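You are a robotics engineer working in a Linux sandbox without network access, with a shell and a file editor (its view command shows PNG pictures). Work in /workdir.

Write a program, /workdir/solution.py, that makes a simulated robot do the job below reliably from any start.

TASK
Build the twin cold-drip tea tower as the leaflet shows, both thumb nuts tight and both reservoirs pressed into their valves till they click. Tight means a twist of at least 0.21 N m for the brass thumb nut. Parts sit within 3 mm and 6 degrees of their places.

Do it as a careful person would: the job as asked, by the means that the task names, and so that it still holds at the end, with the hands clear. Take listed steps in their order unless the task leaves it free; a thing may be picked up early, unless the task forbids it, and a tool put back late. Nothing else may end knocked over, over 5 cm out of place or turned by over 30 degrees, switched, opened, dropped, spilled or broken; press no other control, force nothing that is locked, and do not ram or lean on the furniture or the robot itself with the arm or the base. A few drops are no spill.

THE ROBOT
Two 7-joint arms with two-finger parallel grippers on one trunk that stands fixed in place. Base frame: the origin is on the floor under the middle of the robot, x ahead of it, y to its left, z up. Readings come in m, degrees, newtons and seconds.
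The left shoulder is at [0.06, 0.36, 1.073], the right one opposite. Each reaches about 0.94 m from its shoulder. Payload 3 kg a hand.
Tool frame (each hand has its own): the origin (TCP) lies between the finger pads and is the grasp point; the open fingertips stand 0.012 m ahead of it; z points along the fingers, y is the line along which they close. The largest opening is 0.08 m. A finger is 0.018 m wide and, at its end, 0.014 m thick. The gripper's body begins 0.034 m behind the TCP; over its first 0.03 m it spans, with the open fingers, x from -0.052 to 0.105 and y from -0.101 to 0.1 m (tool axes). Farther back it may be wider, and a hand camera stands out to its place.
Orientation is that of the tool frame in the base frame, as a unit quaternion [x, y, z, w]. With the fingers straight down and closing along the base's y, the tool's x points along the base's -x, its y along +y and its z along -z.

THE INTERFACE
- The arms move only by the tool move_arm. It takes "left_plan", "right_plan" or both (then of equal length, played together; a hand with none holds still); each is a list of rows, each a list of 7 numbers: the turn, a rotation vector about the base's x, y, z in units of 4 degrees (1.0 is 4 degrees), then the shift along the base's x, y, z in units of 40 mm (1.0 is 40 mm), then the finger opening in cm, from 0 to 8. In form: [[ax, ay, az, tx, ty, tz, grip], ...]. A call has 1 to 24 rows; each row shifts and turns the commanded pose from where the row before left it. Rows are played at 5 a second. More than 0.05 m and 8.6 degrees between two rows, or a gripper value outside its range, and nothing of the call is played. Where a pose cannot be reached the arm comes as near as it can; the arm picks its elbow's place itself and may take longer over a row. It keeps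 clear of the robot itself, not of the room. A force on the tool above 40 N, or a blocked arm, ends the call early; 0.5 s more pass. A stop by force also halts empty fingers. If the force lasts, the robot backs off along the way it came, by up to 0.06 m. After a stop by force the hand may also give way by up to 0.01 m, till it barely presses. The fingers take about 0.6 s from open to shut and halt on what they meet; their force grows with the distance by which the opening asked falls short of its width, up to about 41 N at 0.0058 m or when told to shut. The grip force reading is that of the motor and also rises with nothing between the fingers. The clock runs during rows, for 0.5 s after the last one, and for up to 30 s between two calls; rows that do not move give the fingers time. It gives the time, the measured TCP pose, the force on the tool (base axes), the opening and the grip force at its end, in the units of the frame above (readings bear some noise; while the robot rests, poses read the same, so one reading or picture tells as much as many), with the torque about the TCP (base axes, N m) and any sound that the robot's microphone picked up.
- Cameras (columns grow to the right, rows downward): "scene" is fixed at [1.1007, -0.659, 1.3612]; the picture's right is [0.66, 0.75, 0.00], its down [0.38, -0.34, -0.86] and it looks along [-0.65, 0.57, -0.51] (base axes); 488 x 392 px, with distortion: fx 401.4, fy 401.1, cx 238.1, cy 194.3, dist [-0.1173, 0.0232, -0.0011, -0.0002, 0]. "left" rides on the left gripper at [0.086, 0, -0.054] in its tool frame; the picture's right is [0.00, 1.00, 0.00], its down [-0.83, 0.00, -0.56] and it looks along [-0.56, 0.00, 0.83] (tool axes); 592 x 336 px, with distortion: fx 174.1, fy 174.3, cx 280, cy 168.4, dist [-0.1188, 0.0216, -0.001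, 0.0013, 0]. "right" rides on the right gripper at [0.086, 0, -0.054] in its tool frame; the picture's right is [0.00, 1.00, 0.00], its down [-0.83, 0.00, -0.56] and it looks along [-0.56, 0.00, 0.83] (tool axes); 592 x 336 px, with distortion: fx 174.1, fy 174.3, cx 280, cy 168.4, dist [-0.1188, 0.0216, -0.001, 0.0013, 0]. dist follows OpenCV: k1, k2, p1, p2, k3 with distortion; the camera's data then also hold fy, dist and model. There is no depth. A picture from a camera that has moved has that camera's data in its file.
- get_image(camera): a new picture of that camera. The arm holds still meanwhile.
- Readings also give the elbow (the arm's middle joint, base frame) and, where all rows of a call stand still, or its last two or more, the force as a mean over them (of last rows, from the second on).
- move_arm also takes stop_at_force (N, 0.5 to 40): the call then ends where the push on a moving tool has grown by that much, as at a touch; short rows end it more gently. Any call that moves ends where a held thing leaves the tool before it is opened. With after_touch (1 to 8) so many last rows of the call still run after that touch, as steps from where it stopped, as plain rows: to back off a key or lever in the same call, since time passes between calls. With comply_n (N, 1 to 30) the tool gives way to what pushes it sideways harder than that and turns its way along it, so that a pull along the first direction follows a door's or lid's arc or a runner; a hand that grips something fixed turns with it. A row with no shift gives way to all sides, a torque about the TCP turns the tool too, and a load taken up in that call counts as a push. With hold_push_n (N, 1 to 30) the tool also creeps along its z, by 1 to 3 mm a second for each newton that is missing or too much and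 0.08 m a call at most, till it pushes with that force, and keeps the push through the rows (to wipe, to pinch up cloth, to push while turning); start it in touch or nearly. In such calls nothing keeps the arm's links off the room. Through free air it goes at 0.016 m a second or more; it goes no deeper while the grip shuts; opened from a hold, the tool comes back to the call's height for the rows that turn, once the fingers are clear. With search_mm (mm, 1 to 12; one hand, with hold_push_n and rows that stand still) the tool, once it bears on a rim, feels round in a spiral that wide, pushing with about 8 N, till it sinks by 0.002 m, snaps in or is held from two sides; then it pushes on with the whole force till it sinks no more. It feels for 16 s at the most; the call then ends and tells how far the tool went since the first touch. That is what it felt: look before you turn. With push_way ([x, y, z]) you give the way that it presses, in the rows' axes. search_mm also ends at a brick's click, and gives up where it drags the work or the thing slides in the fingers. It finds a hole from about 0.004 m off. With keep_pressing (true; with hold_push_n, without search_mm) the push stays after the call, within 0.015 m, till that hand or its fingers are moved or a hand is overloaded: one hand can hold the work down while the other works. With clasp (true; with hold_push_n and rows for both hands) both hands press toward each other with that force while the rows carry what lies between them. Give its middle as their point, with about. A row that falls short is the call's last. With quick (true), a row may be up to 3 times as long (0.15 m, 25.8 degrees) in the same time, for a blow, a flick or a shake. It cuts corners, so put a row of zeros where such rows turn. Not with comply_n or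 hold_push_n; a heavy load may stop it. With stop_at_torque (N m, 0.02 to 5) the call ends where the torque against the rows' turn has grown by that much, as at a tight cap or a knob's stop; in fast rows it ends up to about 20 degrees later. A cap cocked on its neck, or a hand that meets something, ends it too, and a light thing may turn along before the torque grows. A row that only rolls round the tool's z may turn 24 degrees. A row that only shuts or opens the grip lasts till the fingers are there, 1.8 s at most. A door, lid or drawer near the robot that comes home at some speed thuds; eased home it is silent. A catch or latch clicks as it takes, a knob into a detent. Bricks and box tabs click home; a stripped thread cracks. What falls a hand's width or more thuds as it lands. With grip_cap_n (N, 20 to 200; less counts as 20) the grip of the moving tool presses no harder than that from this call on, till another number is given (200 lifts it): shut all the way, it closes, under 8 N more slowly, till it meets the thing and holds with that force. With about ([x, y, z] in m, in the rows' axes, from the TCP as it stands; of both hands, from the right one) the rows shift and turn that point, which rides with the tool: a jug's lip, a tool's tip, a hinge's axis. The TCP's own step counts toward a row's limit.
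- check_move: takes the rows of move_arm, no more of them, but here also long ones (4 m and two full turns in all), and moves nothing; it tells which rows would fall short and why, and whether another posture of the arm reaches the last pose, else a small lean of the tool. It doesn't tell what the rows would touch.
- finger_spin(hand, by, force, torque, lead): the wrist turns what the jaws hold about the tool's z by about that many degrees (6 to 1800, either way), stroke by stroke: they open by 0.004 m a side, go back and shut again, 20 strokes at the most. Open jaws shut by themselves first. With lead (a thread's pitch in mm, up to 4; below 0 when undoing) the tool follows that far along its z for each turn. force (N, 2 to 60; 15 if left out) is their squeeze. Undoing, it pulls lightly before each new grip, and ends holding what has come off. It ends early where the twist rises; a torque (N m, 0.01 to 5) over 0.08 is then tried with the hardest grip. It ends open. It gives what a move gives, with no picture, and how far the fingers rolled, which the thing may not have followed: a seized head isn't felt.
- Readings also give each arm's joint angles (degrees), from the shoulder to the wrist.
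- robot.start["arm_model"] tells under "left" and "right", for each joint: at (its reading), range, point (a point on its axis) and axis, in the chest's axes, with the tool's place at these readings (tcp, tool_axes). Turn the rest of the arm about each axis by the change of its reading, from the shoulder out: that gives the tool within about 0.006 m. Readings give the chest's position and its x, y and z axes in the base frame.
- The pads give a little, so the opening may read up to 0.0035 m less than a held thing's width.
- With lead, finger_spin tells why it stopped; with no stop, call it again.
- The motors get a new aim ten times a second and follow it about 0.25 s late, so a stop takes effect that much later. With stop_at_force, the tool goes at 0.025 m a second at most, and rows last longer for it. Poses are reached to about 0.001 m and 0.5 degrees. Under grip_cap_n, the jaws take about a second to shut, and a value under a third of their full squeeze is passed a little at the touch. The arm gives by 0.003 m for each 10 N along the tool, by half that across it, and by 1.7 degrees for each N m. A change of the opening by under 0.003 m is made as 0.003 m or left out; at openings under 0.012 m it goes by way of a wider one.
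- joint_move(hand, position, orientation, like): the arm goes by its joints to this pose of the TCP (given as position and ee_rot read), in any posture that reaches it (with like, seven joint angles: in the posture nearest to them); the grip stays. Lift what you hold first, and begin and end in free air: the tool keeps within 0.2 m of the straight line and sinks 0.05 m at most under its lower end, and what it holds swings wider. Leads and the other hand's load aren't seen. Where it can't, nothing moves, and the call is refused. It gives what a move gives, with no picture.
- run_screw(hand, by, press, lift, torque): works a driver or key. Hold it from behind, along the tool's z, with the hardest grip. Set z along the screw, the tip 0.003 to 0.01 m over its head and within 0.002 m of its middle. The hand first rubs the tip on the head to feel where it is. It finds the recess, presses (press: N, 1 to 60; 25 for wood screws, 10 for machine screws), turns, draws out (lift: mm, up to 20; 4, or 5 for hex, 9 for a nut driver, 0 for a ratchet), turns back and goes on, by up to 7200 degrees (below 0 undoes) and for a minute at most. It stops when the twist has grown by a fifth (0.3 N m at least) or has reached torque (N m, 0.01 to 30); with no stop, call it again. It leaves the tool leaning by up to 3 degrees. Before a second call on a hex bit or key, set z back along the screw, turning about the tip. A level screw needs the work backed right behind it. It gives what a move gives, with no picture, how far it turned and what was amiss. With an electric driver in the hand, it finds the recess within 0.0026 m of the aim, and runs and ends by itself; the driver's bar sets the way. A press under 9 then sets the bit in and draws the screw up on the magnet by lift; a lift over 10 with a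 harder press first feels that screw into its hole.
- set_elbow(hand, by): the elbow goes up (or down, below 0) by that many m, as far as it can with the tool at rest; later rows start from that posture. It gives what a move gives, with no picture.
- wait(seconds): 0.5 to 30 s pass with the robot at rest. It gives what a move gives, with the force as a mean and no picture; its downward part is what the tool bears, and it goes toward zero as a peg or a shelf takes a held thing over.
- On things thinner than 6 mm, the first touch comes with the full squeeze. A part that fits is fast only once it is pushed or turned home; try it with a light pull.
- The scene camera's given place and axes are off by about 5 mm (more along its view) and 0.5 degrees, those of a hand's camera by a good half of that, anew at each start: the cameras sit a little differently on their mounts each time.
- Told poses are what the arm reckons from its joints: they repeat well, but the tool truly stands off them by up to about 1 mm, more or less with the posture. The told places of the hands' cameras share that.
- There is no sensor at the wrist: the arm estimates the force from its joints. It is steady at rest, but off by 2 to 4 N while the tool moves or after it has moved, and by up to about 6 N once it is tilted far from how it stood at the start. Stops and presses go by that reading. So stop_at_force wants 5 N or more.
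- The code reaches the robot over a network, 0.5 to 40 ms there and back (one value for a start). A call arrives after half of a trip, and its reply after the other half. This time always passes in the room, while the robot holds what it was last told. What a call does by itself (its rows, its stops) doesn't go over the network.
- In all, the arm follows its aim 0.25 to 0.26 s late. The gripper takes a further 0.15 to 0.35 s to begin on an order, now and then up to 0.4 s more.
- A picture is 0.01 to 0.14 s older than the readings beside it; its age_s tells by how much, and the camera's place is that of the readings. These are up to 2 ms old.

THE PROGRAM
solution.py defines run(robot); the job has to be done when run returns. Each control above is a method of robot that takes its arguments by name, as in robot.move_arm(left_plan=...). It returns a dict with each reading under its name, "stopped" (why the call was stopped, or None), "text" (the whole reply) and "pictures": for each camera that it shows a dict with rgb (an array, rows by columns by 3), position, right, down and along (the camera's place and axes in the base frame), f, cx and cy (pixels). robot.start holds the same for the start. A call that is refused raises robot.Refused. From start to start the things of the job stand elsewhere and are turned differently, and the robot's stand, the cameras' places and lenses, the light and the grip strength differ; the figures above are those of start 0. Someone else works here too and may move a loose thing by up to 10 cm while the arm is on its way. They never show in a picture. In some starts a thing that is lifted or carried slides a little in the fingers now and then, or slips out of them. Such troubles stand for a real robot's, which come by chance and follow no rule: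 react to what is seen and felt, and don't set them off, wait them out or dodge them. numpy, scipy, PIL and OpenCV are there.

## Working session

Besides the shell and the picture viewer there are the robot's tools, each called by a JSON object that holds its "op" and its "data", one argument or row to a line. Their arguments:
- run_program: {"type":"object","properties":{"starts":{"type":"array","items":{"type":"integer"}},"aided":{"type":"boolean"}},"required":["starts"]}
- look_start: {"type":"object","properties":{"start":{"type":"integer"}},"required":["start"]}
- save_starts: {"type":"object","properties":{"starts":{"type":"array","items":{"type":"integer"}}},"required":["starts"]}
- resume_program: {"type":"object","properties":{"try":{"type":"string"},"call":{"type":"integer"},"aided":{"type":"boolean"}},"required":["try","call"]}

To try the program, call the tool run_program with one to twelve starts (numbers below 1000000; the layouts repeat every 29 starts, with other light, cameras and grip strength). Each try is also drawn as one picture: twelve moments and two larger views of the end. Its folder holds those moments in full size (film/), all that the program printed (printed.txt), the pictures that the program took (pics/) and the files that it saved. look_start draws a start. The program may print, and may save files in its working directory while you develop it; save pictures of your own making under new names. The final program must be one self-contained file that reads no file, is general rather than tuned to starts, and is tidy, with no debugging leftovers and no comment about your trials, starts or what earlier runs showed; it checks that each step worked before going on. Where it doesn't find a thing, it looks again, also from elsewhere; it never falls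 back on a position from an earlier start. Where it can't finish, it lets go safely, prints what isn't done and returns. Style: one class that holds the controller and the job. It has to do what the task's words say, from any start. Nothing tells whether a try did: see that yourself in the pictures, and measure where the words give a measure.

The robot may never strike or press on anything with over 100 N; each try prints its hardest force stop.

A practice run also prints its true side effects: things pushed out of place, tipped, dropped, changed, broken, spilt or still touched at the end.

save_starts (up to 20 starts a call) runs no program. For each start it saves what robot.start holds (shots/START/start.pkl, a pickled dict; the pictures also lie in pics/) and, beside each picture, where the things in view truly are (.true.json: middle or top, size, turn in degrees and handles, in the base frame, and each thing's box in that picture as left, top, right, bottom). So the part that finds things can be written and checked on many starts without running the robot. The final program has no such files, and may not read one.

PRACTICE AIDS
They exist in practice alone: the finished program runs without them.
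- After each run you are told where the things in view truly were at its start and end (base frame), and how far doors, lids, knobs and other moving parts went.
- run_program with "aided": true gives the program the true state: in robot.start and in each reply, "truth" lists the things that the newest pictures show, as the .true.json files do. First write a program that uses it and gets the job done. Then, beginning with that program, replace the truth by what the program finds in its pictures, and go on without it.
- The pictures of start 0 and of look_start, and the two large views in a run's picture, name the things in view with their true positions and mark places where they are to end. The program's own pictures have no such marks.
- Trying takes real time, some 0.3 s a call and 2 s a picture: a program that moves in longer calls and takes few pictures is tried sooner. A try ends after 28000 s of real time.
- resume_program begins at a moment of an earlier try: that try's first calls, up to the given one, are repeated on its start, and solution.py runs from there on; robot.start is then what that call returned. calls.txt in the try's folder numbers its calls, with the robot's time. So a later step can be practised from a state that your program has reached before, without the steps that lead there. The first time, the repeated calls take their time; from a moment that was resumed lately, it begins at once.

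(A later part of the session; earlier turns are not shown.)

View /workdir/v/m0.png

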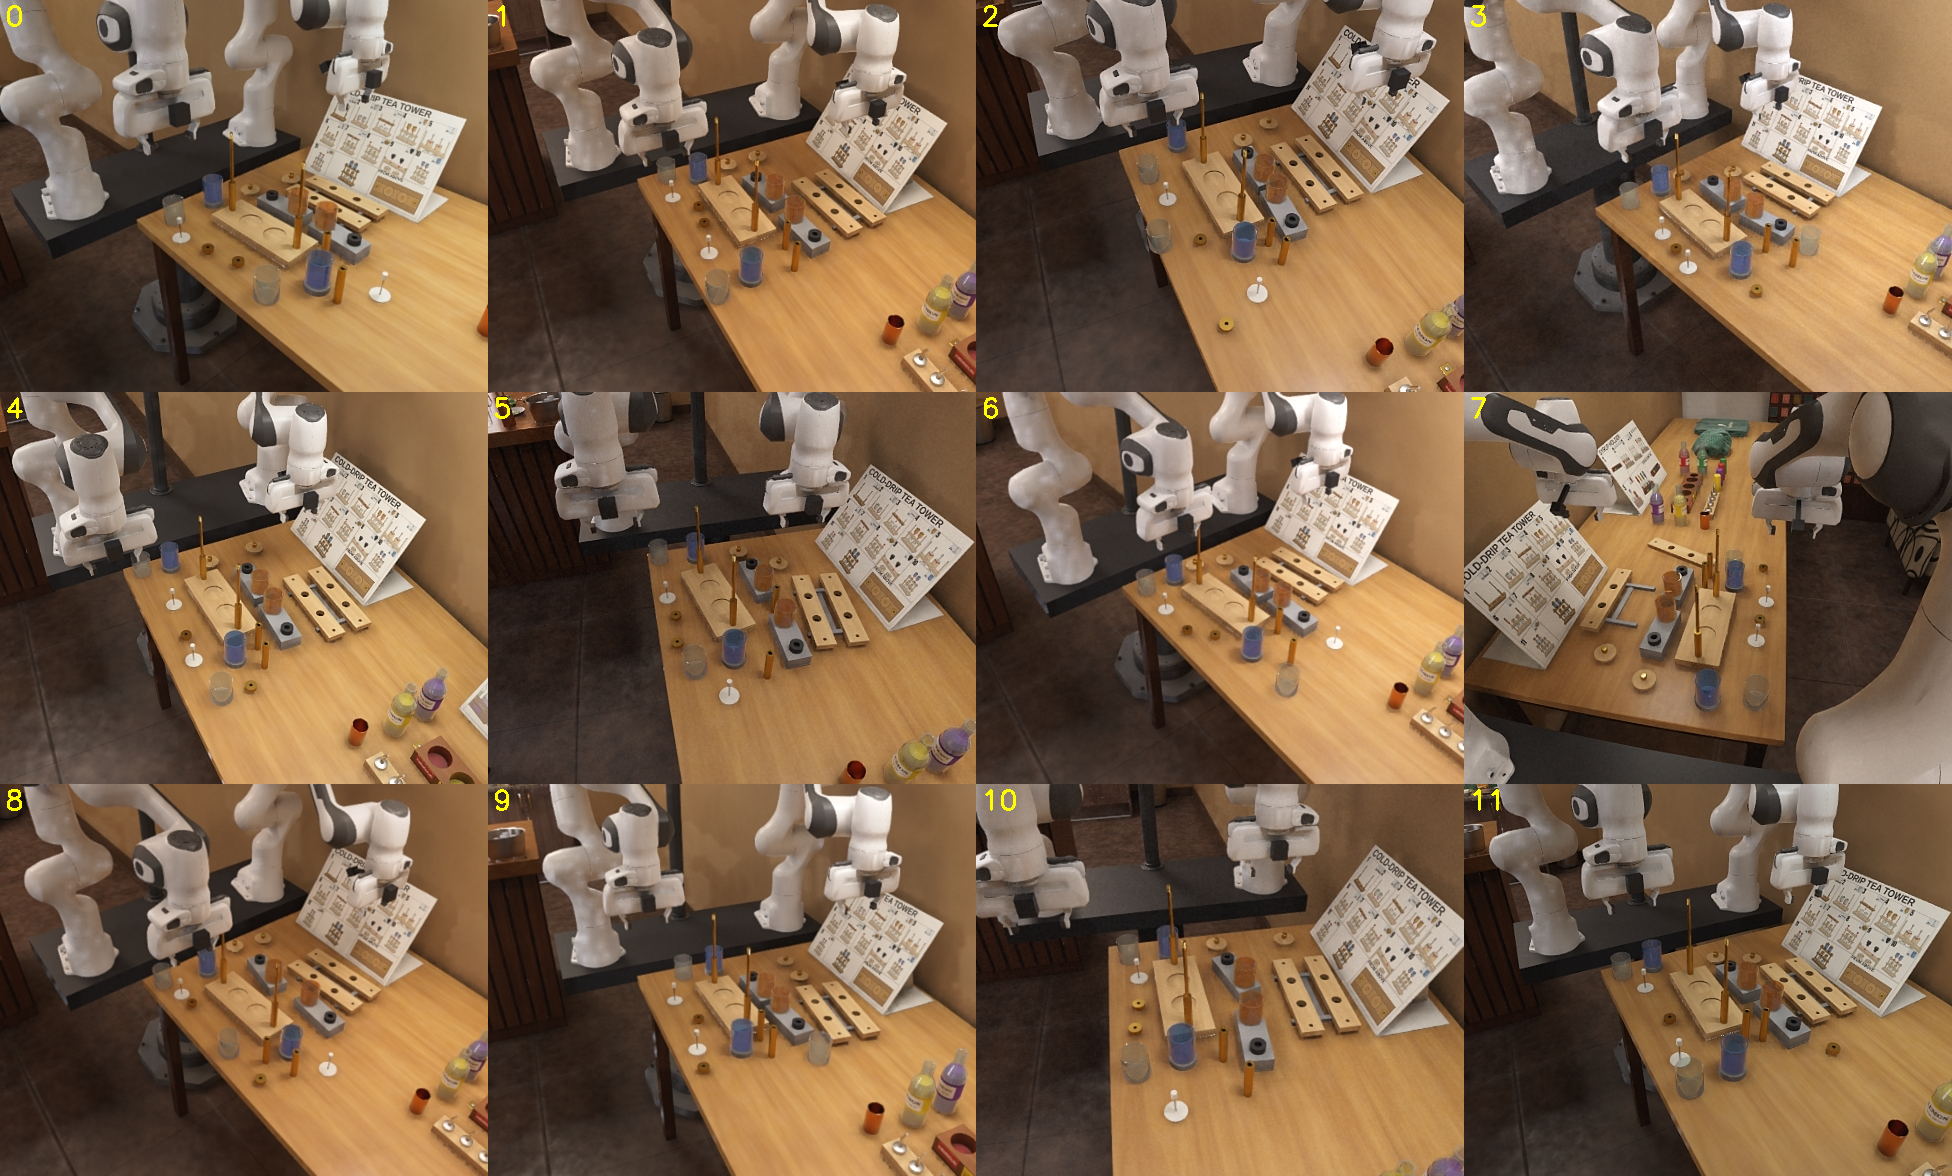

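View /workdir/v/m1.png

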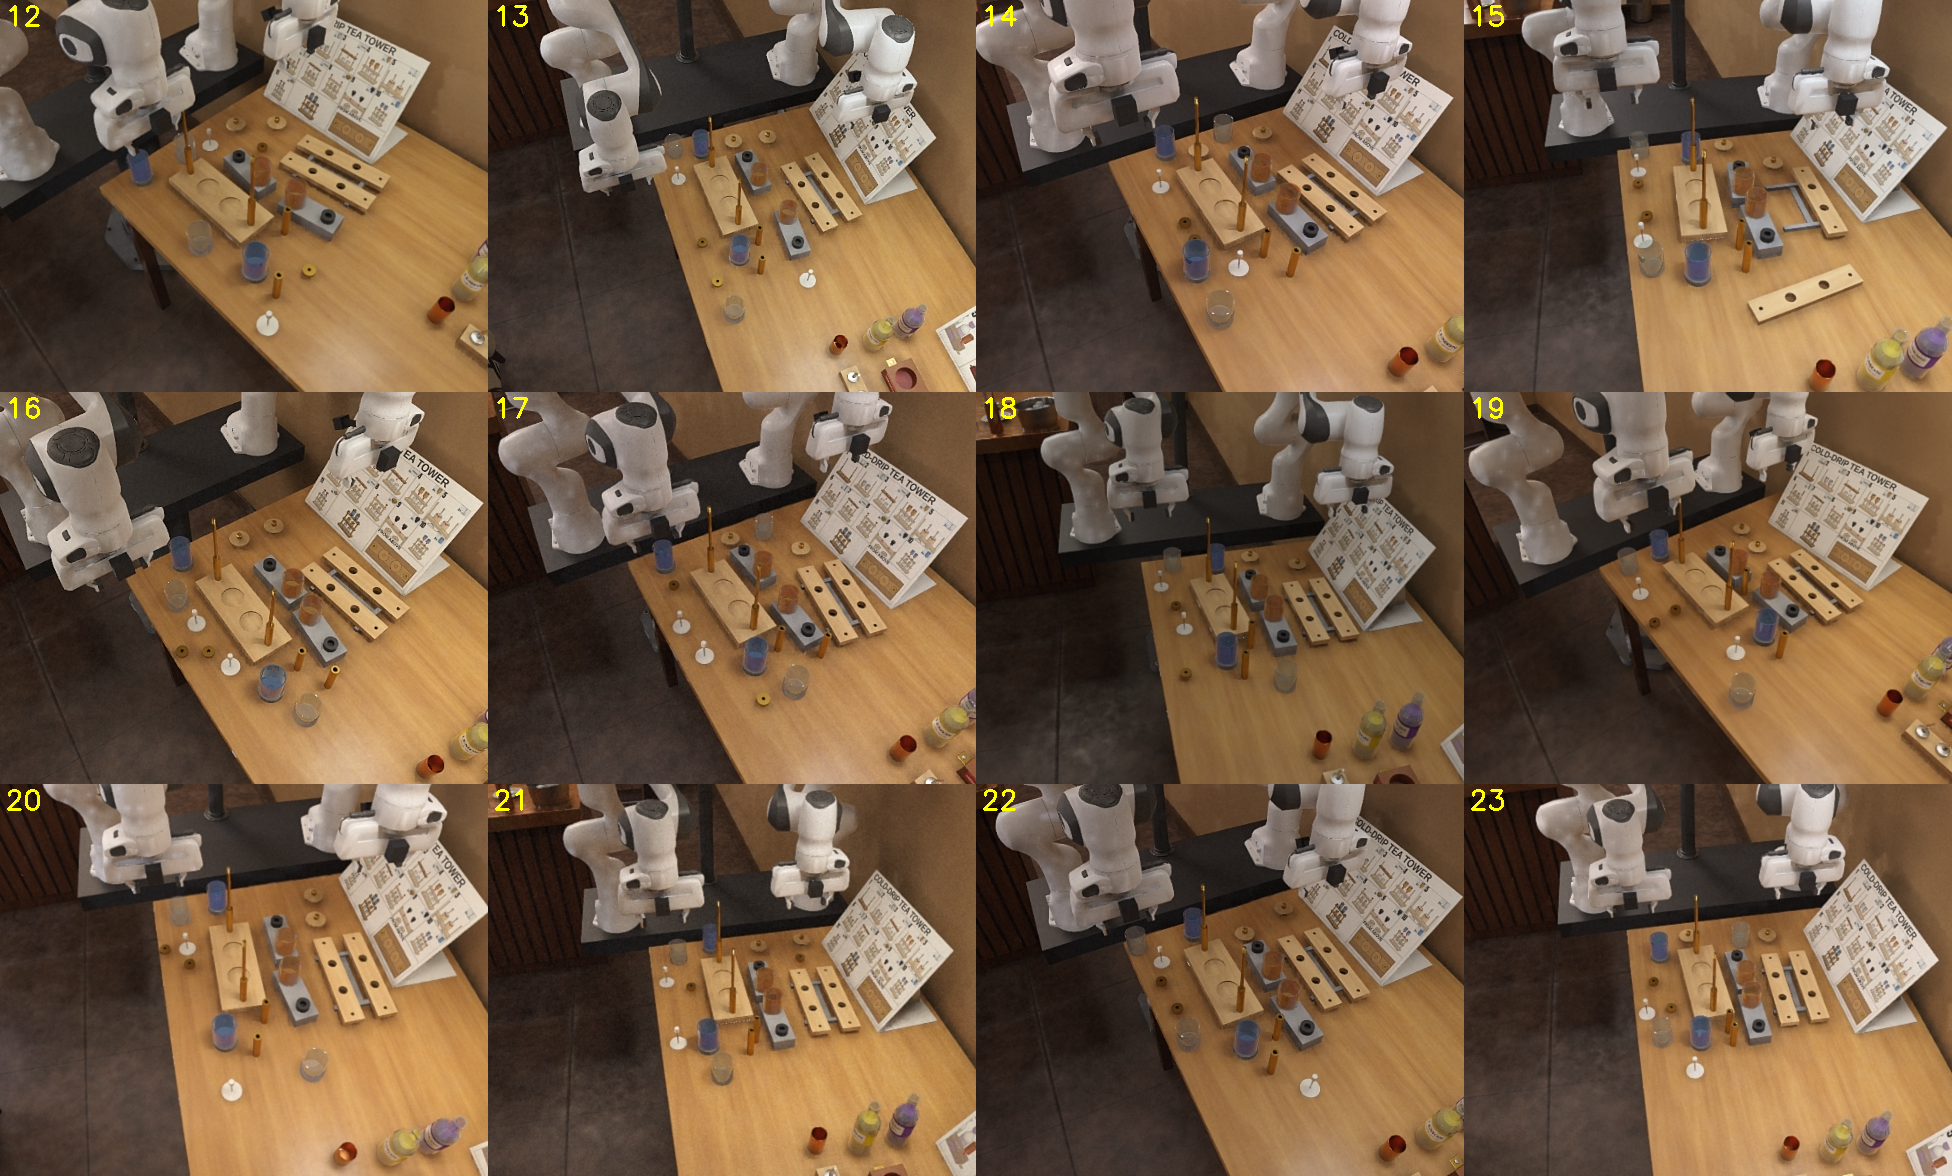

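{"op": "look_start", "data": {
  "start": 1
}}

```text
t: 0.0
left_position: [0.6517, 0.2138, 1.0279]
left_ee_rot: [0.0, 1.0, 0.0, 0.0]
left_wrist_force: [0.0, 0.0, 0.0]
left_moment: [0.0, 0.0, 0.0]
left_grip_width: 0.08
left_grasp_force: 0.0
left_joint angles: [9.4, 12.7, 4.8, 108.5, -1.2, 58.8, 14.7]
left_elbow: [0.207, 0.3289, 1.3631]
right_position: [0.5415, -0.2609, 1.0125]
right_ee_rot: [0.0, 1.0, 0.0, 0.0]
right_wrist_force: [0.0, 0.0, 0.0]
right_moment: [0.0, 0.0, 0.0]
right_grip_width: 0.08
right_grasp_force: 0.1
right_joint angles: [6.3, -5.4, 5.3, 134.1, 0.7, 51.3, 11.1]
right_elbow: [0.1108, -0.3469, 1.395]
chest position: [0.0002, 0.0, 1.0731]
chest axes: [[1.0, -0.0002, 0.0], [0.0002, 1.0, 0.0], [0.0, 0.0, 1.0]]
pictures: runs/003_start1/pics/000_scene.png, runs/003_start1/pics/000_right.png, runs/003_start1/pics/000_left.png
```

```bash
cd /workdir; python3 - <<'E'
import json, pickle, collections, numpy as np
names=collections.defaultdict(list)
for s in range(29):
    T={}
    for c in ['scene','left','right']:
        for t in json.load(open(f'shots/{s}/pics/000_{c}.true.json'))['things']:
            T[(t['name'],tuple(t['centre']))]=t
    st=pickle.load(open(f'shots/{s}/start.pkl','rb'))
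    for t in T.values(): names[t['name']].append((s,t))
    b=[t for t in T.values() if t['name']=='tower base'][0]
    sh=[(t['centre'],t['yaw']) for t in T.values() if t['name']=='tower shelf']
    print(s,len(T),'base',b['centre'],b['yaw'],'sh',sh,'cam',st['pictures']['scene']['position'],st['pictures']['scene']['f'],st['pictures']['left']['f'],st['pictures']['right']['f'],st['pictures']['left']['rgb'].shape)
for n,l in names.items():
    C=np.array([t['centre'] for s,t in l]);S=np.array([t['size'] for s,t in l]);F=np.array([t['foot_top_z'] for s,t in l])
    print(n,len(l),C.min(0),C.max(0),S.min(0),S.max(0),F.min(0),F.max(0), set(k for s,t in l for k in t))
E
```

```text
0 16 base [0.512, -0.06, 0.865] 2.0 sh [([0.553, 0.146, 0.759], -1.0), ([0.555, 0.232, 0.759], -1.0)] cam [ 1.1007 -0.659   1.3612] 401.4 174.1 174.1 (336, 592, 3)
1 16 base [0.51, -0.066, 0.865] 0.0 sh [([0.616, 0.166, 0.759], 3.0), ([0.612, 0.252, 0.759], 3.0)] cam [ 1.4263 -0.5408  1.6258] 479.2 174.1 174.1 (336, 592, 3)
2 16 base [0.515, -0.061, 0.865] 1.0 sh [([0.55, 0.163, 0.759], 0.0), ([0.549, 0.249, 0.759], 0.0)] cam [ 1.179  -0.3664  1.548 ] 411.9 174.1 174.1 (336, 592, 3)
3 16 base [0.604, -0.081, 0.865] 175.0 sh [([0.674, 0.181, 0.759], 2.0), ([0.672, 0.267, 0.759], 2.0)] cam [ 1.3677 -0.7726  1.6369] 479.2 174.1 174.1 (336, 592, 3)
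4 16 base [0.522, -0.059, 0.865] 1.0 sh [([0.643, 0.174, 0.759], -1.0), ([0.645, 0.26, 0.759], -1.0)] cam [ 1.4169 -0.4376  1.7148] 479.2 174.1 174.1 (336, 592, 3)
5 16 base [0.555, -0.097, 0.865] 11.0 sh [([0.659, 0.147, 0.759], -7.0), ([0.67, 0.232, 0.759], -7.0)] cam [ 1.2674 -0.2415  1.4726] 366.7 174.1 174.1 (336, 592, 3)
6 16 base [0.503, -0.07, 0.865] 4.0 sh [([0.54, 0.165, 0.759], 6.0), ([0.531, 0.25, 0.759], 6.0)] cam [ 1.3435 -0.7493  1.6916] 479.2 174.1 174.1 (336, 592, 3)
7 16 base [0.518, -0.054, 0.865] -3.0 sh [([0.848, 0.095, 0.747], -113.0), ([0.576, 0.253, 0.759], -3.0)] cam [-0.1399 -0.1652  1.4544] 357.4 174.1 174.1 (336, 592, 3)
8 16 base [0.525, -0.081, 0.865] 2.0 sh [([0.595, 0.154, 0.759], 4.0), ([0.59, 0.239, 0.759], 4.0)] cam [ 1.2929 -0.6812  1.7295] 479.2 174.1 174.1 (336, 592, 3)
9 16 base [0.513, -0.061, 0.865] 1.0 sh [([0.65, 0.158, 0.759], -7.0), ([0.661, 0.243, 0.759], -7.0)] cam [ 1.5542 -0.5033  1.52  ] 479.2 174.1 174.1 (336, 592, 3)
10 16 base [0.591, 0.009, 0.865] 1.0 sh [([0.646, 0.278, 0.759], -2.0), ([0.65, 0.364, 0.759], -2.0)] cam [ 1.368  -0.0601  1.4493] 431.8 174.1 174.1 (336, 592, 3)
11 16 base [0.566, -0.056, 0.865] -4.0 sh [([0.643, 0.164, 0.759], -4.0), ([0.649, 0.25, 0.759], -4.0)] cam [ 1.2706 -0.4127  1.3548] 378.1 174.1 174.1 (336, 592, 3)
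12 16 base [0.544, -0.073, 0.865] -1.0 sh [([0.693, 0.164, 0.759], 7.0), ([0.682, 0.25, 0.759], 7.0)] cam [ 1.0376 -0.4871  1.5602] 411.2 174.1 174.1 (336, 592, 3)
13 16 base [0.503, -0.077, 0.865] 2.0 sh [([0.592, 0.161, 0.759], 6.0), ([0.583, 0.247, 0.759], 6.0)] cam [ 1.2729 -0.333   1.9675] 479.2 174.1 174.1 (336, 592, 3)
14 16 base [0.51, -0.066, 0.865] 0.0 sh [([0.627, 0.157, 0.759], 7.0), ([0.617, 0.243, 0.759], 7.0)] cam [ 1.1087 -0.3974  1.5113] 407.4 174.1 174.1 (336, 592, 3)
15 16 base [0.521, -0.07, 0.865] -5.0 sh [([0.853, 0.098, 0.747], 100.0), ([0.59, 0.238, 0.759], -2.0)] cam [ 1.2849 -0.2306  1.4577] 403.4 174.1 174.1 (336, 592, 3)
16 16 base [0.61, -0.066, 0.865] 0.0 sh [([0.723, 0.165, 0.759], 6.0), ([0.714, 0.25, 0.759], 6.0)] cam [ 1.0683 -0.37    1.6519] 422.6 174.1 174.1 (336, 592, 3)
17 16 base [0.515, -0.07, 0.865] 1.0 sh [([0.644, 0.146, 0.759], -11.0), ([0.66, 0.23, 0.759], -11.0)] cam [ 1.0884 -0.3994  1.5671] 393.3 174.1 174.1 (336, 592, 3)
18 16 base [0.575, -0.011, 0.865] 6.0 sh [([0.655, 0.218, 0.759], -1.0), ([0.656, 0.304, 0.759], -1.0)] cam [ 1.6056 -0.2545  1.6664] 479.2 174.1 174.1 (336, 592, 3)
19 16 base [0.498, -0.063, 0.865] -1.0 sh [([0.67, 0.156, 0.759], -6.0), ([0.678, 0.242, 0.759], -6.0)] cam [ 1.0995 -0.5127  1.493 ] 374.2 174.1 174.1 (336, 592, 3)
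20 16 base [0.527, -0.071, 0.865] -3.0 sh [([0.623, 0.173, 0.759], 0.0), ([0.624, 0.259, 0.759], 0.0)] cam [ 1.1536 -0.1964  1.6367] 415.5 174.1 174.1 (336, 592, 3)
21 16 base [0.495, -0.055, 0.865] -1.0 sh [([0.596, 0.17, 0.759], -3.0), ([0.6, 0.256, 0.759], -3.0)] cam [ 1.536  -0.2598  1.7265] 479.2 174.1 174.1 (336, 592, 3)
22 16 base [0.492, -0.074, 0.865] -1.0 sh [([0.563, 0.149, 0.759], -3.0), ([0.568, 0.235, 0.759], -3.0)] cam [ 1.111  -0.3772  1.5993] 412.3 174.1 174.1 (336, 592, 3)
23 16 base [0.507, -0.056, 0.865] 3.0 sh [([0.569, 0.151, 0.759], -2.0), ([0.572, 0.237, 0.759], -2.0)] cam [ 1.4038 -0.2189  1.8189] 479.2 174.1 174.1 (336, 592, 3)
24 16 base [0.501, -0.063, 0.865] -1.0 sh [([0.654, 0.166, 0.759], 8.0), ([0.641, 0.251, 0.759], 8.0)] cam [ 1.2018 -0.2426  1.5082] 479.2 174.1 174.1 (336, 592, 3)
25 16 base [0.495, -0.035, 0.865] -1.0 sh [([0.557, 0.22, 0.759], -7.0), ([0.568, 0.305, 0.759], -7.0)] cam [ 1.1892 -0.163   1.5817] 395.7 174.1 174.1 (336, 592, 3)
26 16 base [0.559, -0.006, 0.865] -3.0 sh [([0.669, 0.208, 0.759], -3.0), ([0.673, 0.294, 0.759], -3.0)] cam [ 1.1059 -0.325   1.5365] 411.9 174.1 174.1 (336, 592, 3)
27 16 base [0.5, -0.069, 0.865] 2.0 sh [([0.642, 0.165, 0.759], 4.0), ([0.636, 0.25, 0.759], 4.0)] cam [ 1.1989 -0.3556  1.5129] 400.9 174.1 174.1 (336, 592, 3)
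28 16 base [0.526, -0.051, 0.865] -1.0 sh [([0.714, 0.136, 0.759], 3.0), ([0.71, 0.222, 0.759], 3.0)] cam [ 1.219  -0.4968  1.4306] 410.5 174.1 174.1 (336, 592, 3)
tower base 29 [ 0.492 -0.097  0.865] [0.61  0.009 0.865] [0.27 0.11 0.25] [0.27 0.11 0.25] [0.74 0.99] [0.74 0.99] {'centre', 'name', 'tilt', 'size', 'foot_top_z', 'box', 'yaw'}
tower shelf 58 [0.531 0.095 0.747] [0.853 0.364 0.759] [0.26  0.052 0.015] [0.26  0.052 0.015] [0.74  0.755] [0.752 0.767] {'centre', 'name', 'tilt', 'size', 'foot_top_z', 'box', 'yaw'}
glass beaker 58 [ 0.268 -0.256  0.773] [0.903 0.154 0.773] [0.056 0.056 0.066] [0.056 0.056 0.066] [0.74  0.806] [0.74  0.806] {'centre', 'name', 'tilt', 'size', 'foot_top_z', 'box', 'yaw'}
amber brew glass 58 [0.481 0.034 0.791] [0.722 0.162 0.791] [0.054 0.054 0.082] [0.054 0.054 0.082] [0.75  0.832] [0.75  0.832] {'centre', 'name', 'tilt', 'size', 'foot_top_z', 'box', 'yaw'}
white filter 58 [ 0.349 -0.233  0.772] [0.9   0.079 0.772] [0.045 0.045 0.064] [0.045 0.045 0.064] [0.74  0.804] [0.74  0.804] {'centre', 'name', 'tilt', 'size', 'foot_top_z', 'box', 'yaw'}
brass spacer 58 [ 0.576 -0.159  0.786] [0.886 0.098 0.786] [0.018 0.017 0.092] [0.018 0.017 0.092] [0.74  0.832] [0.74  0.832] {'centre', 'name', 'tilt', 'size', 'foot_top_z', 'box', 'yaw'}
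black drip valve 58 [0.392 0.031 0.77 ] [0.812 0.139 0.77 ] [0.034 0.034 0.043] [0.034 0.034 0.043] [0.749 0.792] [0.749 0.792] {'centre', 'name', 'tilt', 'size', 'foot_top_z', 'box', 'yaw'}
wooden lid 58 [ 0.272 -0.073  0.754] [0.485 0.327 0.754] [0.058 0.058 0.028] [0.058 0.058 0.028] [0.74  0.768] [0.74  0.768] {'centre', 'name', 'tilt', 'size', 'foot_top_z', 'box', 'yaw'}
brass thumb nut 29 [ 0.392 -0.244  0.748] [0.884 0.209 0.748] [0.03  0.029 0.017] [0.03  0.029 0.017] [0.74  0.757] [0.74  0.757] {'centre', 'name', 'tilt', 'size', 'foot_top_z', 'box', 'yaw'}
```

View /workdir/v/m2.png

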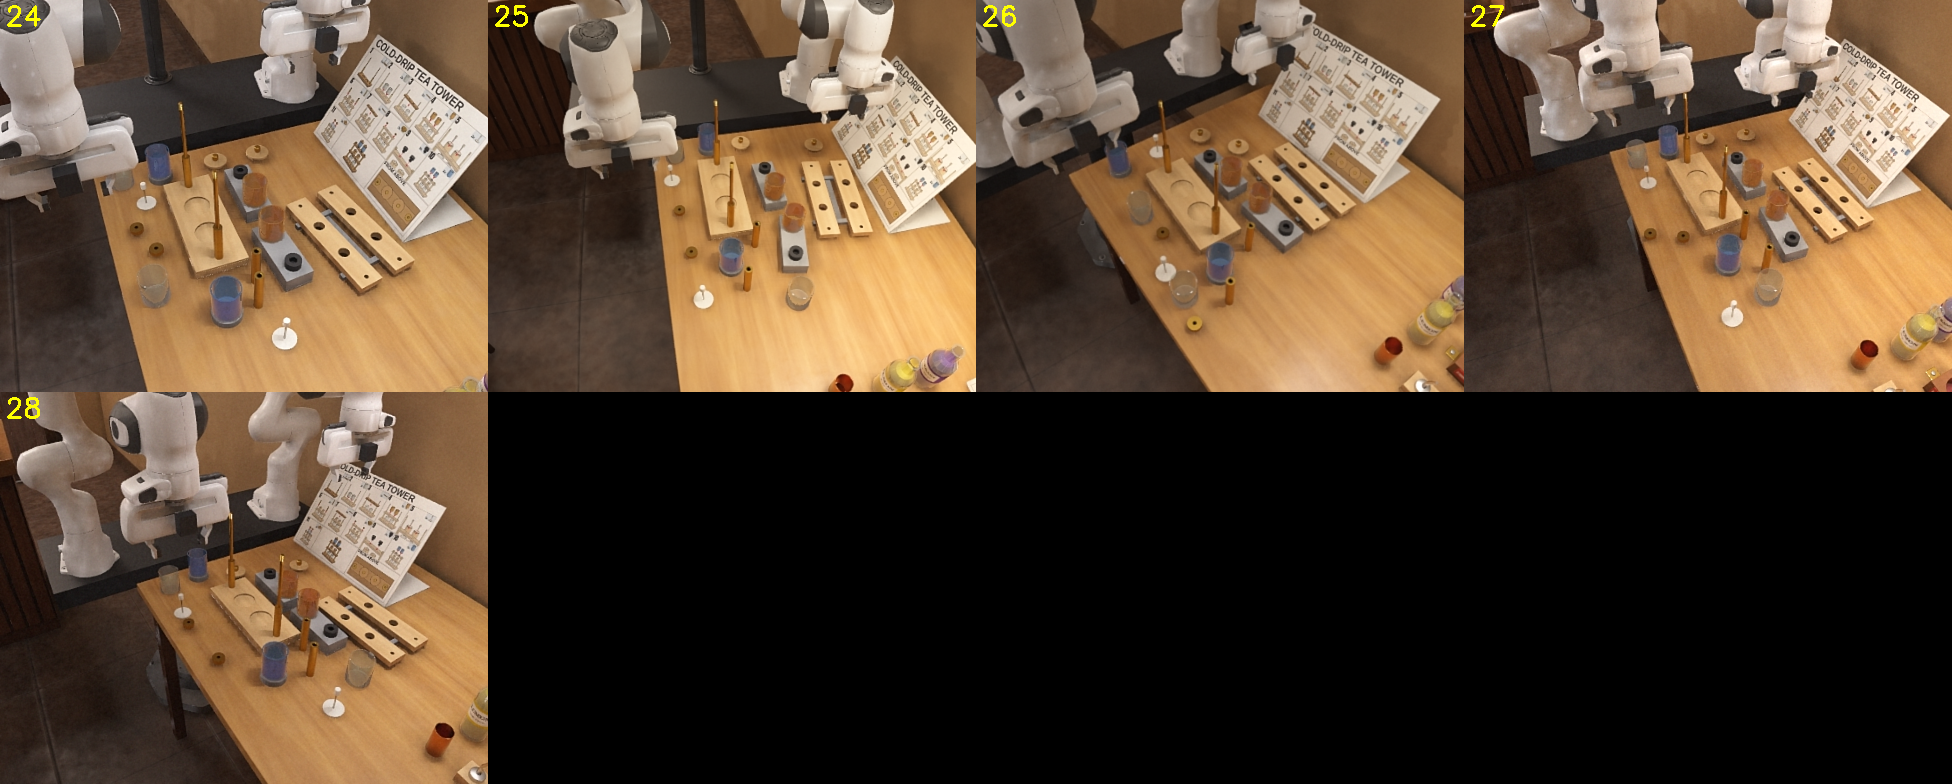

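```bash
cd /workdir; cat > lib0.py <<'E'
import time, pickle, os
import numpy as np
from scipy.spatial.transform import Rotation as Rot
DOWN=Rot.from_quat([0,1,0,0])
def ori(yaw=0,tilt=0,roll=0):
    return Rot.from_euler('z',yaw,degrees=True)*DOWN*Rot.from_euler('y',tilt,degrees=True)*Rot.from_euler('x',roll,degrees=True)
class Dev:
    def __init__(s,robot):
        s.r=robot; s.last=dict(robot.start); s.grip={h:round(robot.start[h+'_grip_width']*100,1) for h in('left','right')}; s.n=0; s.log=[]
    def note(s,res,tag=''):
        s.last=res
        return res
    def pos(s,h): return np.array(s.last[h+'_position'])
    def rot(s,h): return Rot.from_quat(s.last[h+'_ee_rot'])
    def show(s,h,tag=''):
        l=s.last
        print(tag,'t',l['t'],'p',l[h+'_position'],'rv',np.round((s.rot(h)*DOWN.inv()).as_rotvec(degrees=True),1),'F',l[h+'_wrist_force'],'M',l[h+'_moment'],'w',l[h+'_grip_width'],'gf',l[h+'_grasp_force'],'stop',l['stopped'],l.get('sound',''))
    def go(s,h,p=None,R=None,g=None,step=0.04,astep=8,hold=0,**kw):
        p0,R0=s.pos(h),s.rot(h)
        p=p0 if p is None else np.array(p,float); R=R0 if R is None else R
        if g is not None: s.grip[h]=g
        d=p-p0; rv=(R*R0.inv()).as_rotvec(degrees=True)
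        n=int(max(1,np.ceil(np.linalg.norm(d)/step),np.ceil(np.linalg.norm(rv)/astep)))
        rows=[list(rv/n/4)+list(d/n/0.04)+[s.grip[h]]]*n+[[0]*6+[s.grip[h]]]*hold
        for i in range(0,len(rows),24):
            res=s.note(s.r.move_arm(**{h+'_plan':[[float(x) for x in r] for r in rows[i:i+24]]},**kw))
            if res['stopped']: break
        return res
    def pic(s,cam,tag=''):
        res=s.r.get_image(camera=cam)
        p=res['pictures'][cam]
        s.log.append(dict(tag=tag,cam=cam,pic=dict(p),state={k:v for k,v in s.last.items() if k not in('pictures',)}))
        return p
    def save(s,name='log.pkl'):
        pickle.dump(s.log,open(name,'wb'))
E
cat lib0.py > solution.py; cat >> solution.py <<'E'
def run(robot):
    d=Dev(robot)
    print(os.getcwd(), os.listdir('.'), [m for m in dir(robot) if not m.startswith('_')])
    print(robot.start.get('truth'))
    t=time.time()
    r=d.go('left',[0.5,0.17,1.10],ori(0)); d.show('left'); print(r['text']); print(r.keys(), r['pictures'].keys(), time.time()-t)
    r=d.go('left',[0.5,0.17,1.10],ori(90)); d.show('left'); print(time.time()-t)
    r=d.go('left',[0.5,0.2,1.05],ori(90,-20)); d.show('left'); print(time.time()-t)
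    d.pic('left'); print(time.time()-t)
    d.pic('scene'); print(time.time()-t)
    for x in (0.36,0.44,0.52,0.6):
        d.go('left',[x,0.29,1.0],ori(90,-20)); d.show('left'); d.pic('left')
    for x in (0.6,0.52,0.44,0.36):
        d.go('left',[x,0.245,0.90],ori(90,-20)); d.show('left'); d.pic('left')
    d.go('left',[0.4,0.2,1.1]); 
    print(time.time()-t)
    d.save()
E
```

```text
(no output)
```

{"op": "run_program", "data": {
  "starts": [0],
  "aided": true
}}

```text
start 0: the program ran to its end; ended at 17 s after 22 calls; force stops 0; side effects: none; picture: runs/004_start0/film.png
truly, at the start (base frame, m): tower base middle [0.512, -0.06, 0.865], turned 2.0 degrees; tower shelf middle [0.553, 0.146, 0.759], turned -1.0 degrees; glass beaker middle [0.308, -0.19, 0.773], turned 11.0 degrees; amber brew glass middle [0.53, 0.05, 0.791], turned 2.0 degrees; white filter middle [0.386, -0.223, 0.772], turned -7.0 degrees; brass spacer middle [0.689, -0.034, 0.786], turned 0.0 degrees; black drip valve middle [0.44, 0.048, 0.77], turned 2.0 degrees; wooden lid middle [0.333, 0.064, 0.754], turned -79.0 degrees; tower shelf middle [0.555, 0.232, 0.759], turned -1.0 degrees; glass beaker middle [0.673, -0.205, 0.773], turned -126.0 degrees; amber brew glass middle [0.623, 0.05, 0.791], turned -3.0 degrees; white filter middle [0.836, -0.026, 0.772], turned 119.0 degrees; brass spacer middle [0.783, -0.106, 0.786], turned -17.0 degrees; black drip valve middle [0.713, 0.046, 0.77], turned -3.0 degrees; wooden lid middle [0.371, 0.205, 0.754], turned -9.0 degrees; brass thumb nut middle [0.475, -0.206, 0.748], turned 32.0 degrees
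truly, at the end (base frame, m): tower base middle [0.512, -0.06, 0.865], turned 2.0 degrees; tower shelf middle [0.553, 0.146, 0.759], turned -1.0 degrees; glass beaker middle [0.308, -0.19, 0.773], turned 11.0 degrees; amber brew glass middle [0.53, 0.05, 0.791], turned 2.0 degrees; white filter middle [0.386, -0.223, 0.772], turned -7.0 degrees; brass spacer middle [0.689, -0.034, 0.786], turned 0.0 degrees; black drip valve middle [0.44, 0.048, 0.77], turned 2.0 degrees; wooden lid middle [0.333, 0.064, 0.754], turned -79.0 degrees; tower shelf middle [0.555, 0.232, 0.759], turned -1.0 degrees; glass beaker middle [0.673, -0.205, 0.773], turned -126.0 degrees; amber brew glass middle [0.623, 0.05, 0.791], turned -3.0 degrees; white filter middle [0.836, -0.026, 0.772], turned 119.0 degrees; brass spacer middle [0.783, -0.106, 0.786], turned -17.0 degrees; black drip valve middle [0.713, 0.046, 0.77], turned -3.0 degrees; wooden lid middle [0.371, 0.205, 0.754], turned -9.0 degrees; brass thumb nut middle [0.475, -0.206, 0.748], turned 32.0 degrees
0.001, 1.0, 0.001, 0.002]
left_wrist_force: [0.7, 1.8, 1.8]
left_moment: [-0.2, 0.23, 0.09]
left_grip_width: 0.0799
left_grasp_force: 0.1
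left_joint angles: [14.5, -13.3, 8.4, 128.9, 2.0, 64.0, 21.7]
left_elbow: [0.0641, 0.3469, 1.399]
right_position: [0.4743, -0.279, 1.0547]
right_ee_rot: [0.0, 1.0, 0.0, 0.0]
right_wrist_force: [1.0, 0.3, -0.8]
right_moment: [-0.09, 0.09, 0.0]
right_grip_width: 0.0799
right_grasp_force: 0.0
right_joint angles: [5.5, -20.8, 5.3, 143.1, 2.2, 57.7, 9.3]
right_elbow: [0.024, -0.3561, 1.398]
left joints allow a turn about the tool's z of: [230.0, -100.0]
chest position: [0.0003, -0.0001, 1.0729]
chest axes: [[1.0, 0.0, -0.0003], [0.0, 1.0, 0.0], [0.0003, 0.0, 1.0]]
dict_keys(['stopped', 'text', 't', 'left_position', 'left_ee_rot', 'left_wrist_force', 'left_moment', 'left_grip_width', 'left_grasp_force', 'left_joint angles', 'left_elbow', 'right_position', 'right_ee_rot', 'right_wrist_force', 'right_moment', 'right_grip_width', 'right_grasp_force', 'right_joint angles', 'right_elbow', "left joints allow a turn about the tool's z of", 'chest position', 'chest axes', 'truth', 'pictures']) dict_keys([]) 1.3858883380889893
 t 4.0 p [0.4996, 0.17, 1.1003] rv [-0.5  0.1 90.3] F [-1.7, 0.8, 4.2] M [-0.05, 0.01, 0.02] w 0.0799 gf 0.0 stop None 
4.4308271408081055
 t 5.2 p [0.5001, 0.2007, 1.0497] rv [ 16.  -15.5  89.1] F [0.3, 0.1, 3.1] M [-0.07, 0.18, 0.06] w 0.0799 gf 0.1 stop None 
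6.019777536392212
7.507629632949829
8.263014078140259
 t 6.8 p [0.3598, 0.2898, 1.0] rv [ 15.5 -15.6  88.8] F [-0.4, 0.6, 2.0] M [0.01, 0.14, 0.08] w 0.0799 gf 0.0 stop None 
 t 7.9 p [0.441, 0.29, 1.0001] rv [ 16.  -15.9  89. ] F [-0.6, 1.8, 2.6] M [-0.15, 0.09, 0.04] w 0.0799 gf 0.0 stop None 
 t 8.8 p [0.5188, 0.2896, 1.0009] rv [ 15.5 -15.7  89.3] F [0.3, 2.5, 2.9] M [-0.27, 0.16, 0.06] w 0.0799 gf 0.1 stop None 
 t 10.0 p [0.6003, 0.2904, 0.9995] rv [ 16.1 -15.6  88.6] F [-0.2, 2.0, 2.1] M [-0.06, 0.04, -0.02] w 0.0799 gf 0.1 stop None 
 t 11.4 p [0.6001, 0.2449, 0.9004] rv [ 15.3 -16.   89.4] F [-0.7, 2.1, 2.9] M [-0.12, 0.02, -0.08] w 0.0799 gf 0.1 stop None 
 t 12.6 p [0.5192, 0.2446, 0.8994] rv [ 15.6 -15.8  88.8] F [-0.2, -0.4, 1.2] M [0.16, 0.08, 0.07] w 0.0799 gf 0.1 stop None 
 t 13.8 p [0.4408, 0.2455, 0.9009] rv [ 15.7 -15.3  88.9] F [0.4, 0.0, 3.4] M [-0.01, 0.08, -0.04] w 0.0799 gf 0.0 stop None 
 t 14.9 p [0.3605, 0.2448, 0.8993] rv [ 15.9 -15.9  89. ] F [1.6, 1.3, 3.5] M [-0.18, 0.23, 0.08] w 0.0799 gf 0.1 stop None 
30.377424001693726
```

```bash
cd /workdir; ls -la runs/004_start0 runs/004_start0/*/; head -c 1500 runs/004_start0/printed.txt; cat runs/004_start0/calls.txt | cut -c1-200 | head -30
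```

```text
runs/004_start0:
total 7008
drwxr-xr-x 4 agent agent    4096 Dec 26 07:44 .
drwxr-xr-x 4 agent agent    4096 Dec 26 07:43 ..
-rw-r--r-- 1 agent agent     408 Jan  1  1970 calls.txt
drwxr-xr-x 2 agent agent    4096 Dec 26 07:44 film
-rw-r--r-- 1 agent agent 1151453 Jan  1  1970 film.png
-rw-r--r-- 1 agent agent 5986933 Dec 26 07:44 log.pkl
drwxr-xr-x 2 agent agent    4096 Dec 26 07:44 pics
-rw-r--r-- 1 agent agent    5073 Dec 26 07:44 printed.txt
-rw-r--r-- 1 agent agent    2726 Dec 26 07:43 solution.py

runs/004_start0/film/:
total 2912
drwxr-xr-x 2 agent agent   4096 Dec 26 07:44 .
drwxr-xr-x 4 agent agent   4096 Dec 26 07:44 ..
-rw-r--r-- 1 agent agent 254797 Jan  1  1970 00_0s.png
-rw-r--r-- 1 agent agent 254797 Jan  1  1970 01_0s.png
-rw-r--r-- 1 agent agent 236916 Jan  1  1970 02_5s.png
-rw-r--r-- 1 agent agent 236916 Jan  1  1970 03_5s.png
-rw-r--r-- 1 agent agent 254253 Jan  1  1970 04_5s.png
-rw-r--r-- 1 agent agent 254253 Jan  1  1970 05_5s.png
-rw-r--r-- 1 agent agent 234521 Jan  1  1970 06_11s.png
-rw-r--r-- 1 agent agent 234521 Jan  1  1970 07_11s.png
-rw-r--r-- 1 agent agent 236389 Jan  1  1970 08_17s.png
-rw-r--r-- 1 agent agent 236389 Jan  1  1970 09_17s.png
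-rw-r--r-- 1 agent agent 254327 Jan  1  1970 10_17s.png
-rw-r--r-- 1 agent agent 254327 Jan  1  1970 11_17s.png

runs/004_start0/pics/:
total 3428
drwxr-xr-x 2 agent agent   4096 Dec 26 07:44 .
drwxr-xr-x 4 agent agent   4096 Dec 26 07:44 ..
-rw-r--r-- 1 agent agent    274 Jan  1  1970 000_left.json
-rw-r--r-- 1 agent agent 314924 Jan  1  1970 000_left.png
-rw-r--r-- 1 agent agent    273 Jan  1  1970 000_right.json
-rw-r--r-- 1 agent agent 303847 Jan  1  1970 000_right.png
-rw-r--r-- 1 agent agent    277 Jan  1  1970 000_scene.json
-rw-r--r-- 1 agent agent 257120 Jan  1  1970 000_scene.png
-rw-r--r-- 1 agent agent    272 Jan  1  1970 005_left.json
-rw-r--r-- 1 agent agent 247148 Jan  1  1970 005_left.png
-rw-r--r-- 1 agent agent    277 Jan  1  1970 006_scene.json
-rw-r--r-- 1 agent agent 256741 Jan  1  1970 006_scene.png
-rw-r--r-- 1 agent agent    271 Jan  1  1970 008_left.json
-rw-r--r-- 1 agent agent 258344 Jan  1  1970 008_left.png
-rw-r--r-- 1 agent agent    272 Jan  1  1970 010_left.json
-rw-r--r-- 1 agent agent 255408 Jan  1  1970 010_left.png
-rw-r--r-- 1 agent agent    274 Jan  1  1970 012_left.json
-rw-r--r-- 1 agent agent 257419 Jan  1  1970 012_left.png
-rw-r--r-- 1 agent agent    271 Jan  1  1970 014_left.json
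-rw-r--r-- 1 agent agent 254312 Jan  1  1970 014_left.png
-rw-r--r-- 1 agent agent    273 Jan  1  1970 017_left.json
-rw-r--r-- 1 agent agent 252440 Jan  1  1970 017_left.png
-rw-r--r-- 1 agent agent    273 Jan  1  1970 019_left.json
-rw-r--r-- 1 agent agent 253129 Jan  1  1970 019_left.png
-rw-r--r-- 1 agent agent    273 Jan  1  1970 021_left.json
-rw-r--r-- 1 agent agent 257253 Jan  1  1970 021_left.png
-rw-r--r-- 1 agent agent    273 Jan  1  1970 023_left.json
-rw-r--r-- 1 agent agent 254572 Jan  1  1970 023_left.png
/workdir/runs/004_start0 ['.link', 'solution.py', 'printed.txt', 'pics'] ['Refused', 'start']
[{'name': 'tower base', 'centre': [0.512, -0.06, 0.865], 'size': [0.27, 0.11, 0.25], 'yaw': 2.0, 'tilt': 0, 'foot_top_z': [0.74, 0.99]}, {'name': 'tower shelf', 'centre': [0.553, 0.146, 0.759], 'size': [0.26, 0.052, 0.015], 'yaw': -1.0, 'tilt': 0, 'foot_top_z': [0.752, 0.767]}, {'name': 'glass beaker', 'centre': [0.308, -0.19, 0.773], 'size': [0.056, 0.056, 0.066], 'yaw': 11.0, 'tilt': 0, 'foot_top_z': [0.74, 0.806]}, {'name': 'amber brew glass', 'centre': [0.53, 0.05, 0.791], 'size': [0.054, 0.054, 0.082], 'yaw': 2.0, 'tilt': 0, 'foot_top_z': [0.75, 0.832]}, {'name': 'white filter', 'centre': [0.386, -0.223, 0.772], 'size': [0.045, 0.045, 0.064], 'yaw': -7.0, 'tilt': 0, 'foot_top_z': [0.74, 0.804]}, {'name': 'brass spacer', 'centre': [0.689, -0.034, 0.786], 'size': [0.018, 0.017, 0.092], 'yaw': 0.0, 'tilt': 0, 'foot_top_z': [0.74, 0.832]}, {'name': 'black drip valve', 'centre': [0.44, 0.048, 0.77], 'size': [0.034, 0.034, 0.043], 'yaw': 2.0, 'tilt': 0, 'foot_top_z': [0.749, 0.792]}, {'name': 'wooden lid', 'centre': [0.333, 0.064, 0.754], 'size': [0.058, 0.058, 0.028], 'yaw': -79.0, 'tilt': 0, 'foot_top_z': [0.74, 0.768]}, {'name': 'tower shelf', 'centre': [0.555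, 0.232, 0.759], 'size': [0.26, 0.052, 0.015], 'yaw': -1.0, 'tilt': 0, 'foot_top_z': [0.752, 0.767]}, {'name': 'glass beaker', 'centre': [0.673, -0.205, 0.773], 'size': [0.056, 0.056, 0.066], 'yaw': -126.0, 'tilt': 0, 'foot_to1 1.1 s move_arm
2 4.0 s move_arm
3 5.2 s move_arm
4 5.2 s get_image
5 5.3 s get_image
6 6.8 s move_arm
7 6.8 s get_image
8 7.9 s move_arm
9 7.9 s get_image
10 8.8 s move_arm
11 8.8 s get_image
12 10.0 s move_arm
13 10.0 s get_image
14 11.4 s move_arm
15 11.4 s get_image
16 12.6 s move_arm
17 12.6 s get_image
18 13.8 s move_arm
19 13.8 s get_image
20 14.9 s move_arm
21 14.9 s get_image
22 16.6 s move_arm
```

View /workdir/runs/004_start0/film.png

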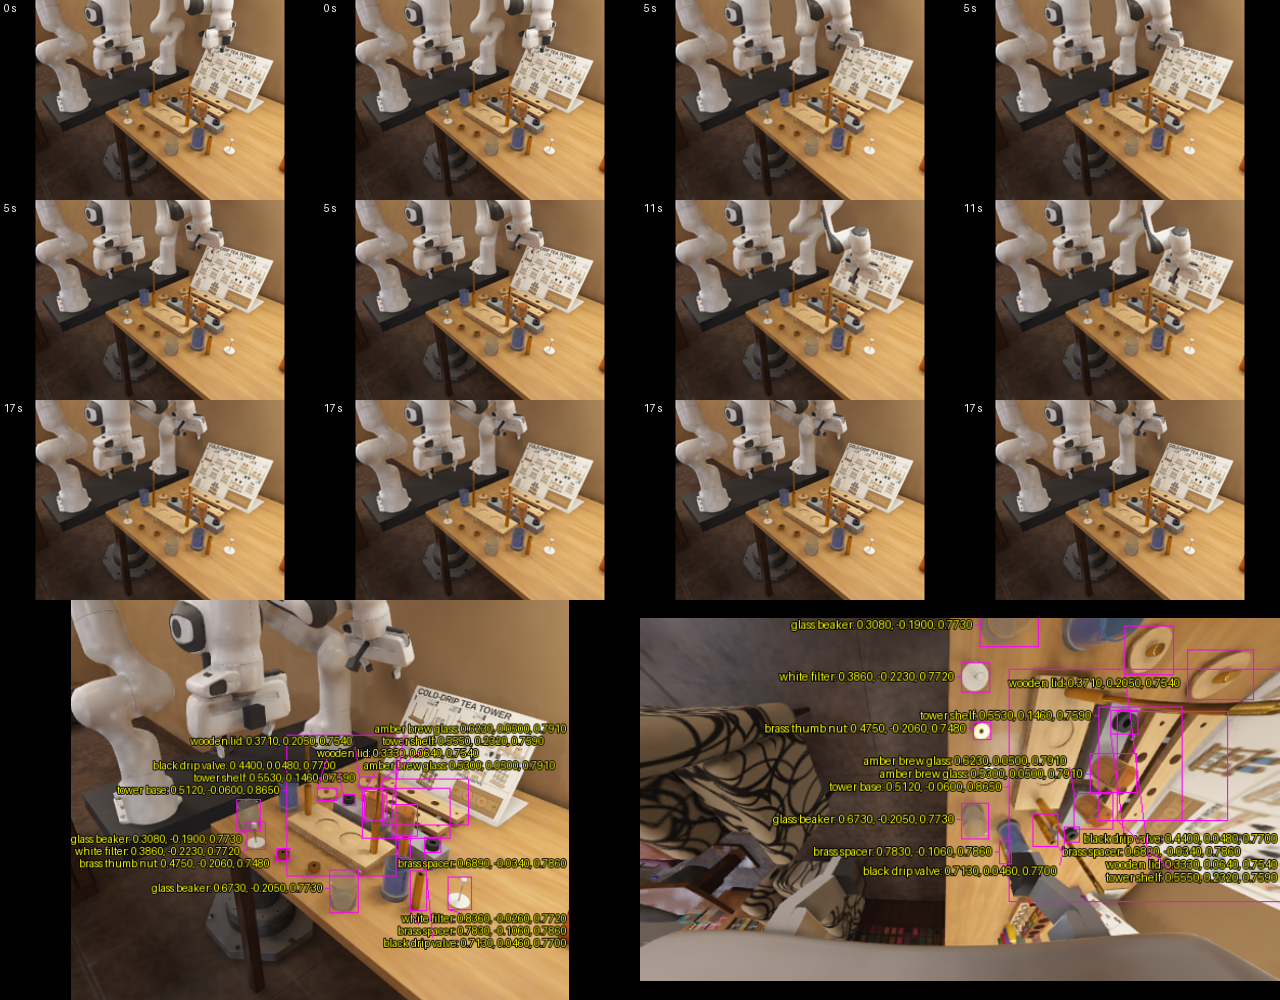

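```bash
cd /workdir; python3 - <<'E'
import cv2, numpy as np
def ld(n): return cv2.resize(cv2.imread(f'runs/004_start0/pics/{n:03d}_left.png')[::-1,::-1],None,fx=1.7,fy=1.7,interpolation=cv2.INTER_CUBIC)
cv2.imwrite('v/a.png',np.vstack([np.hstack([ld(8),ld(12)]),np.hstack([ld(21),ld(17)])]))
E
```

```text
(no output)
```

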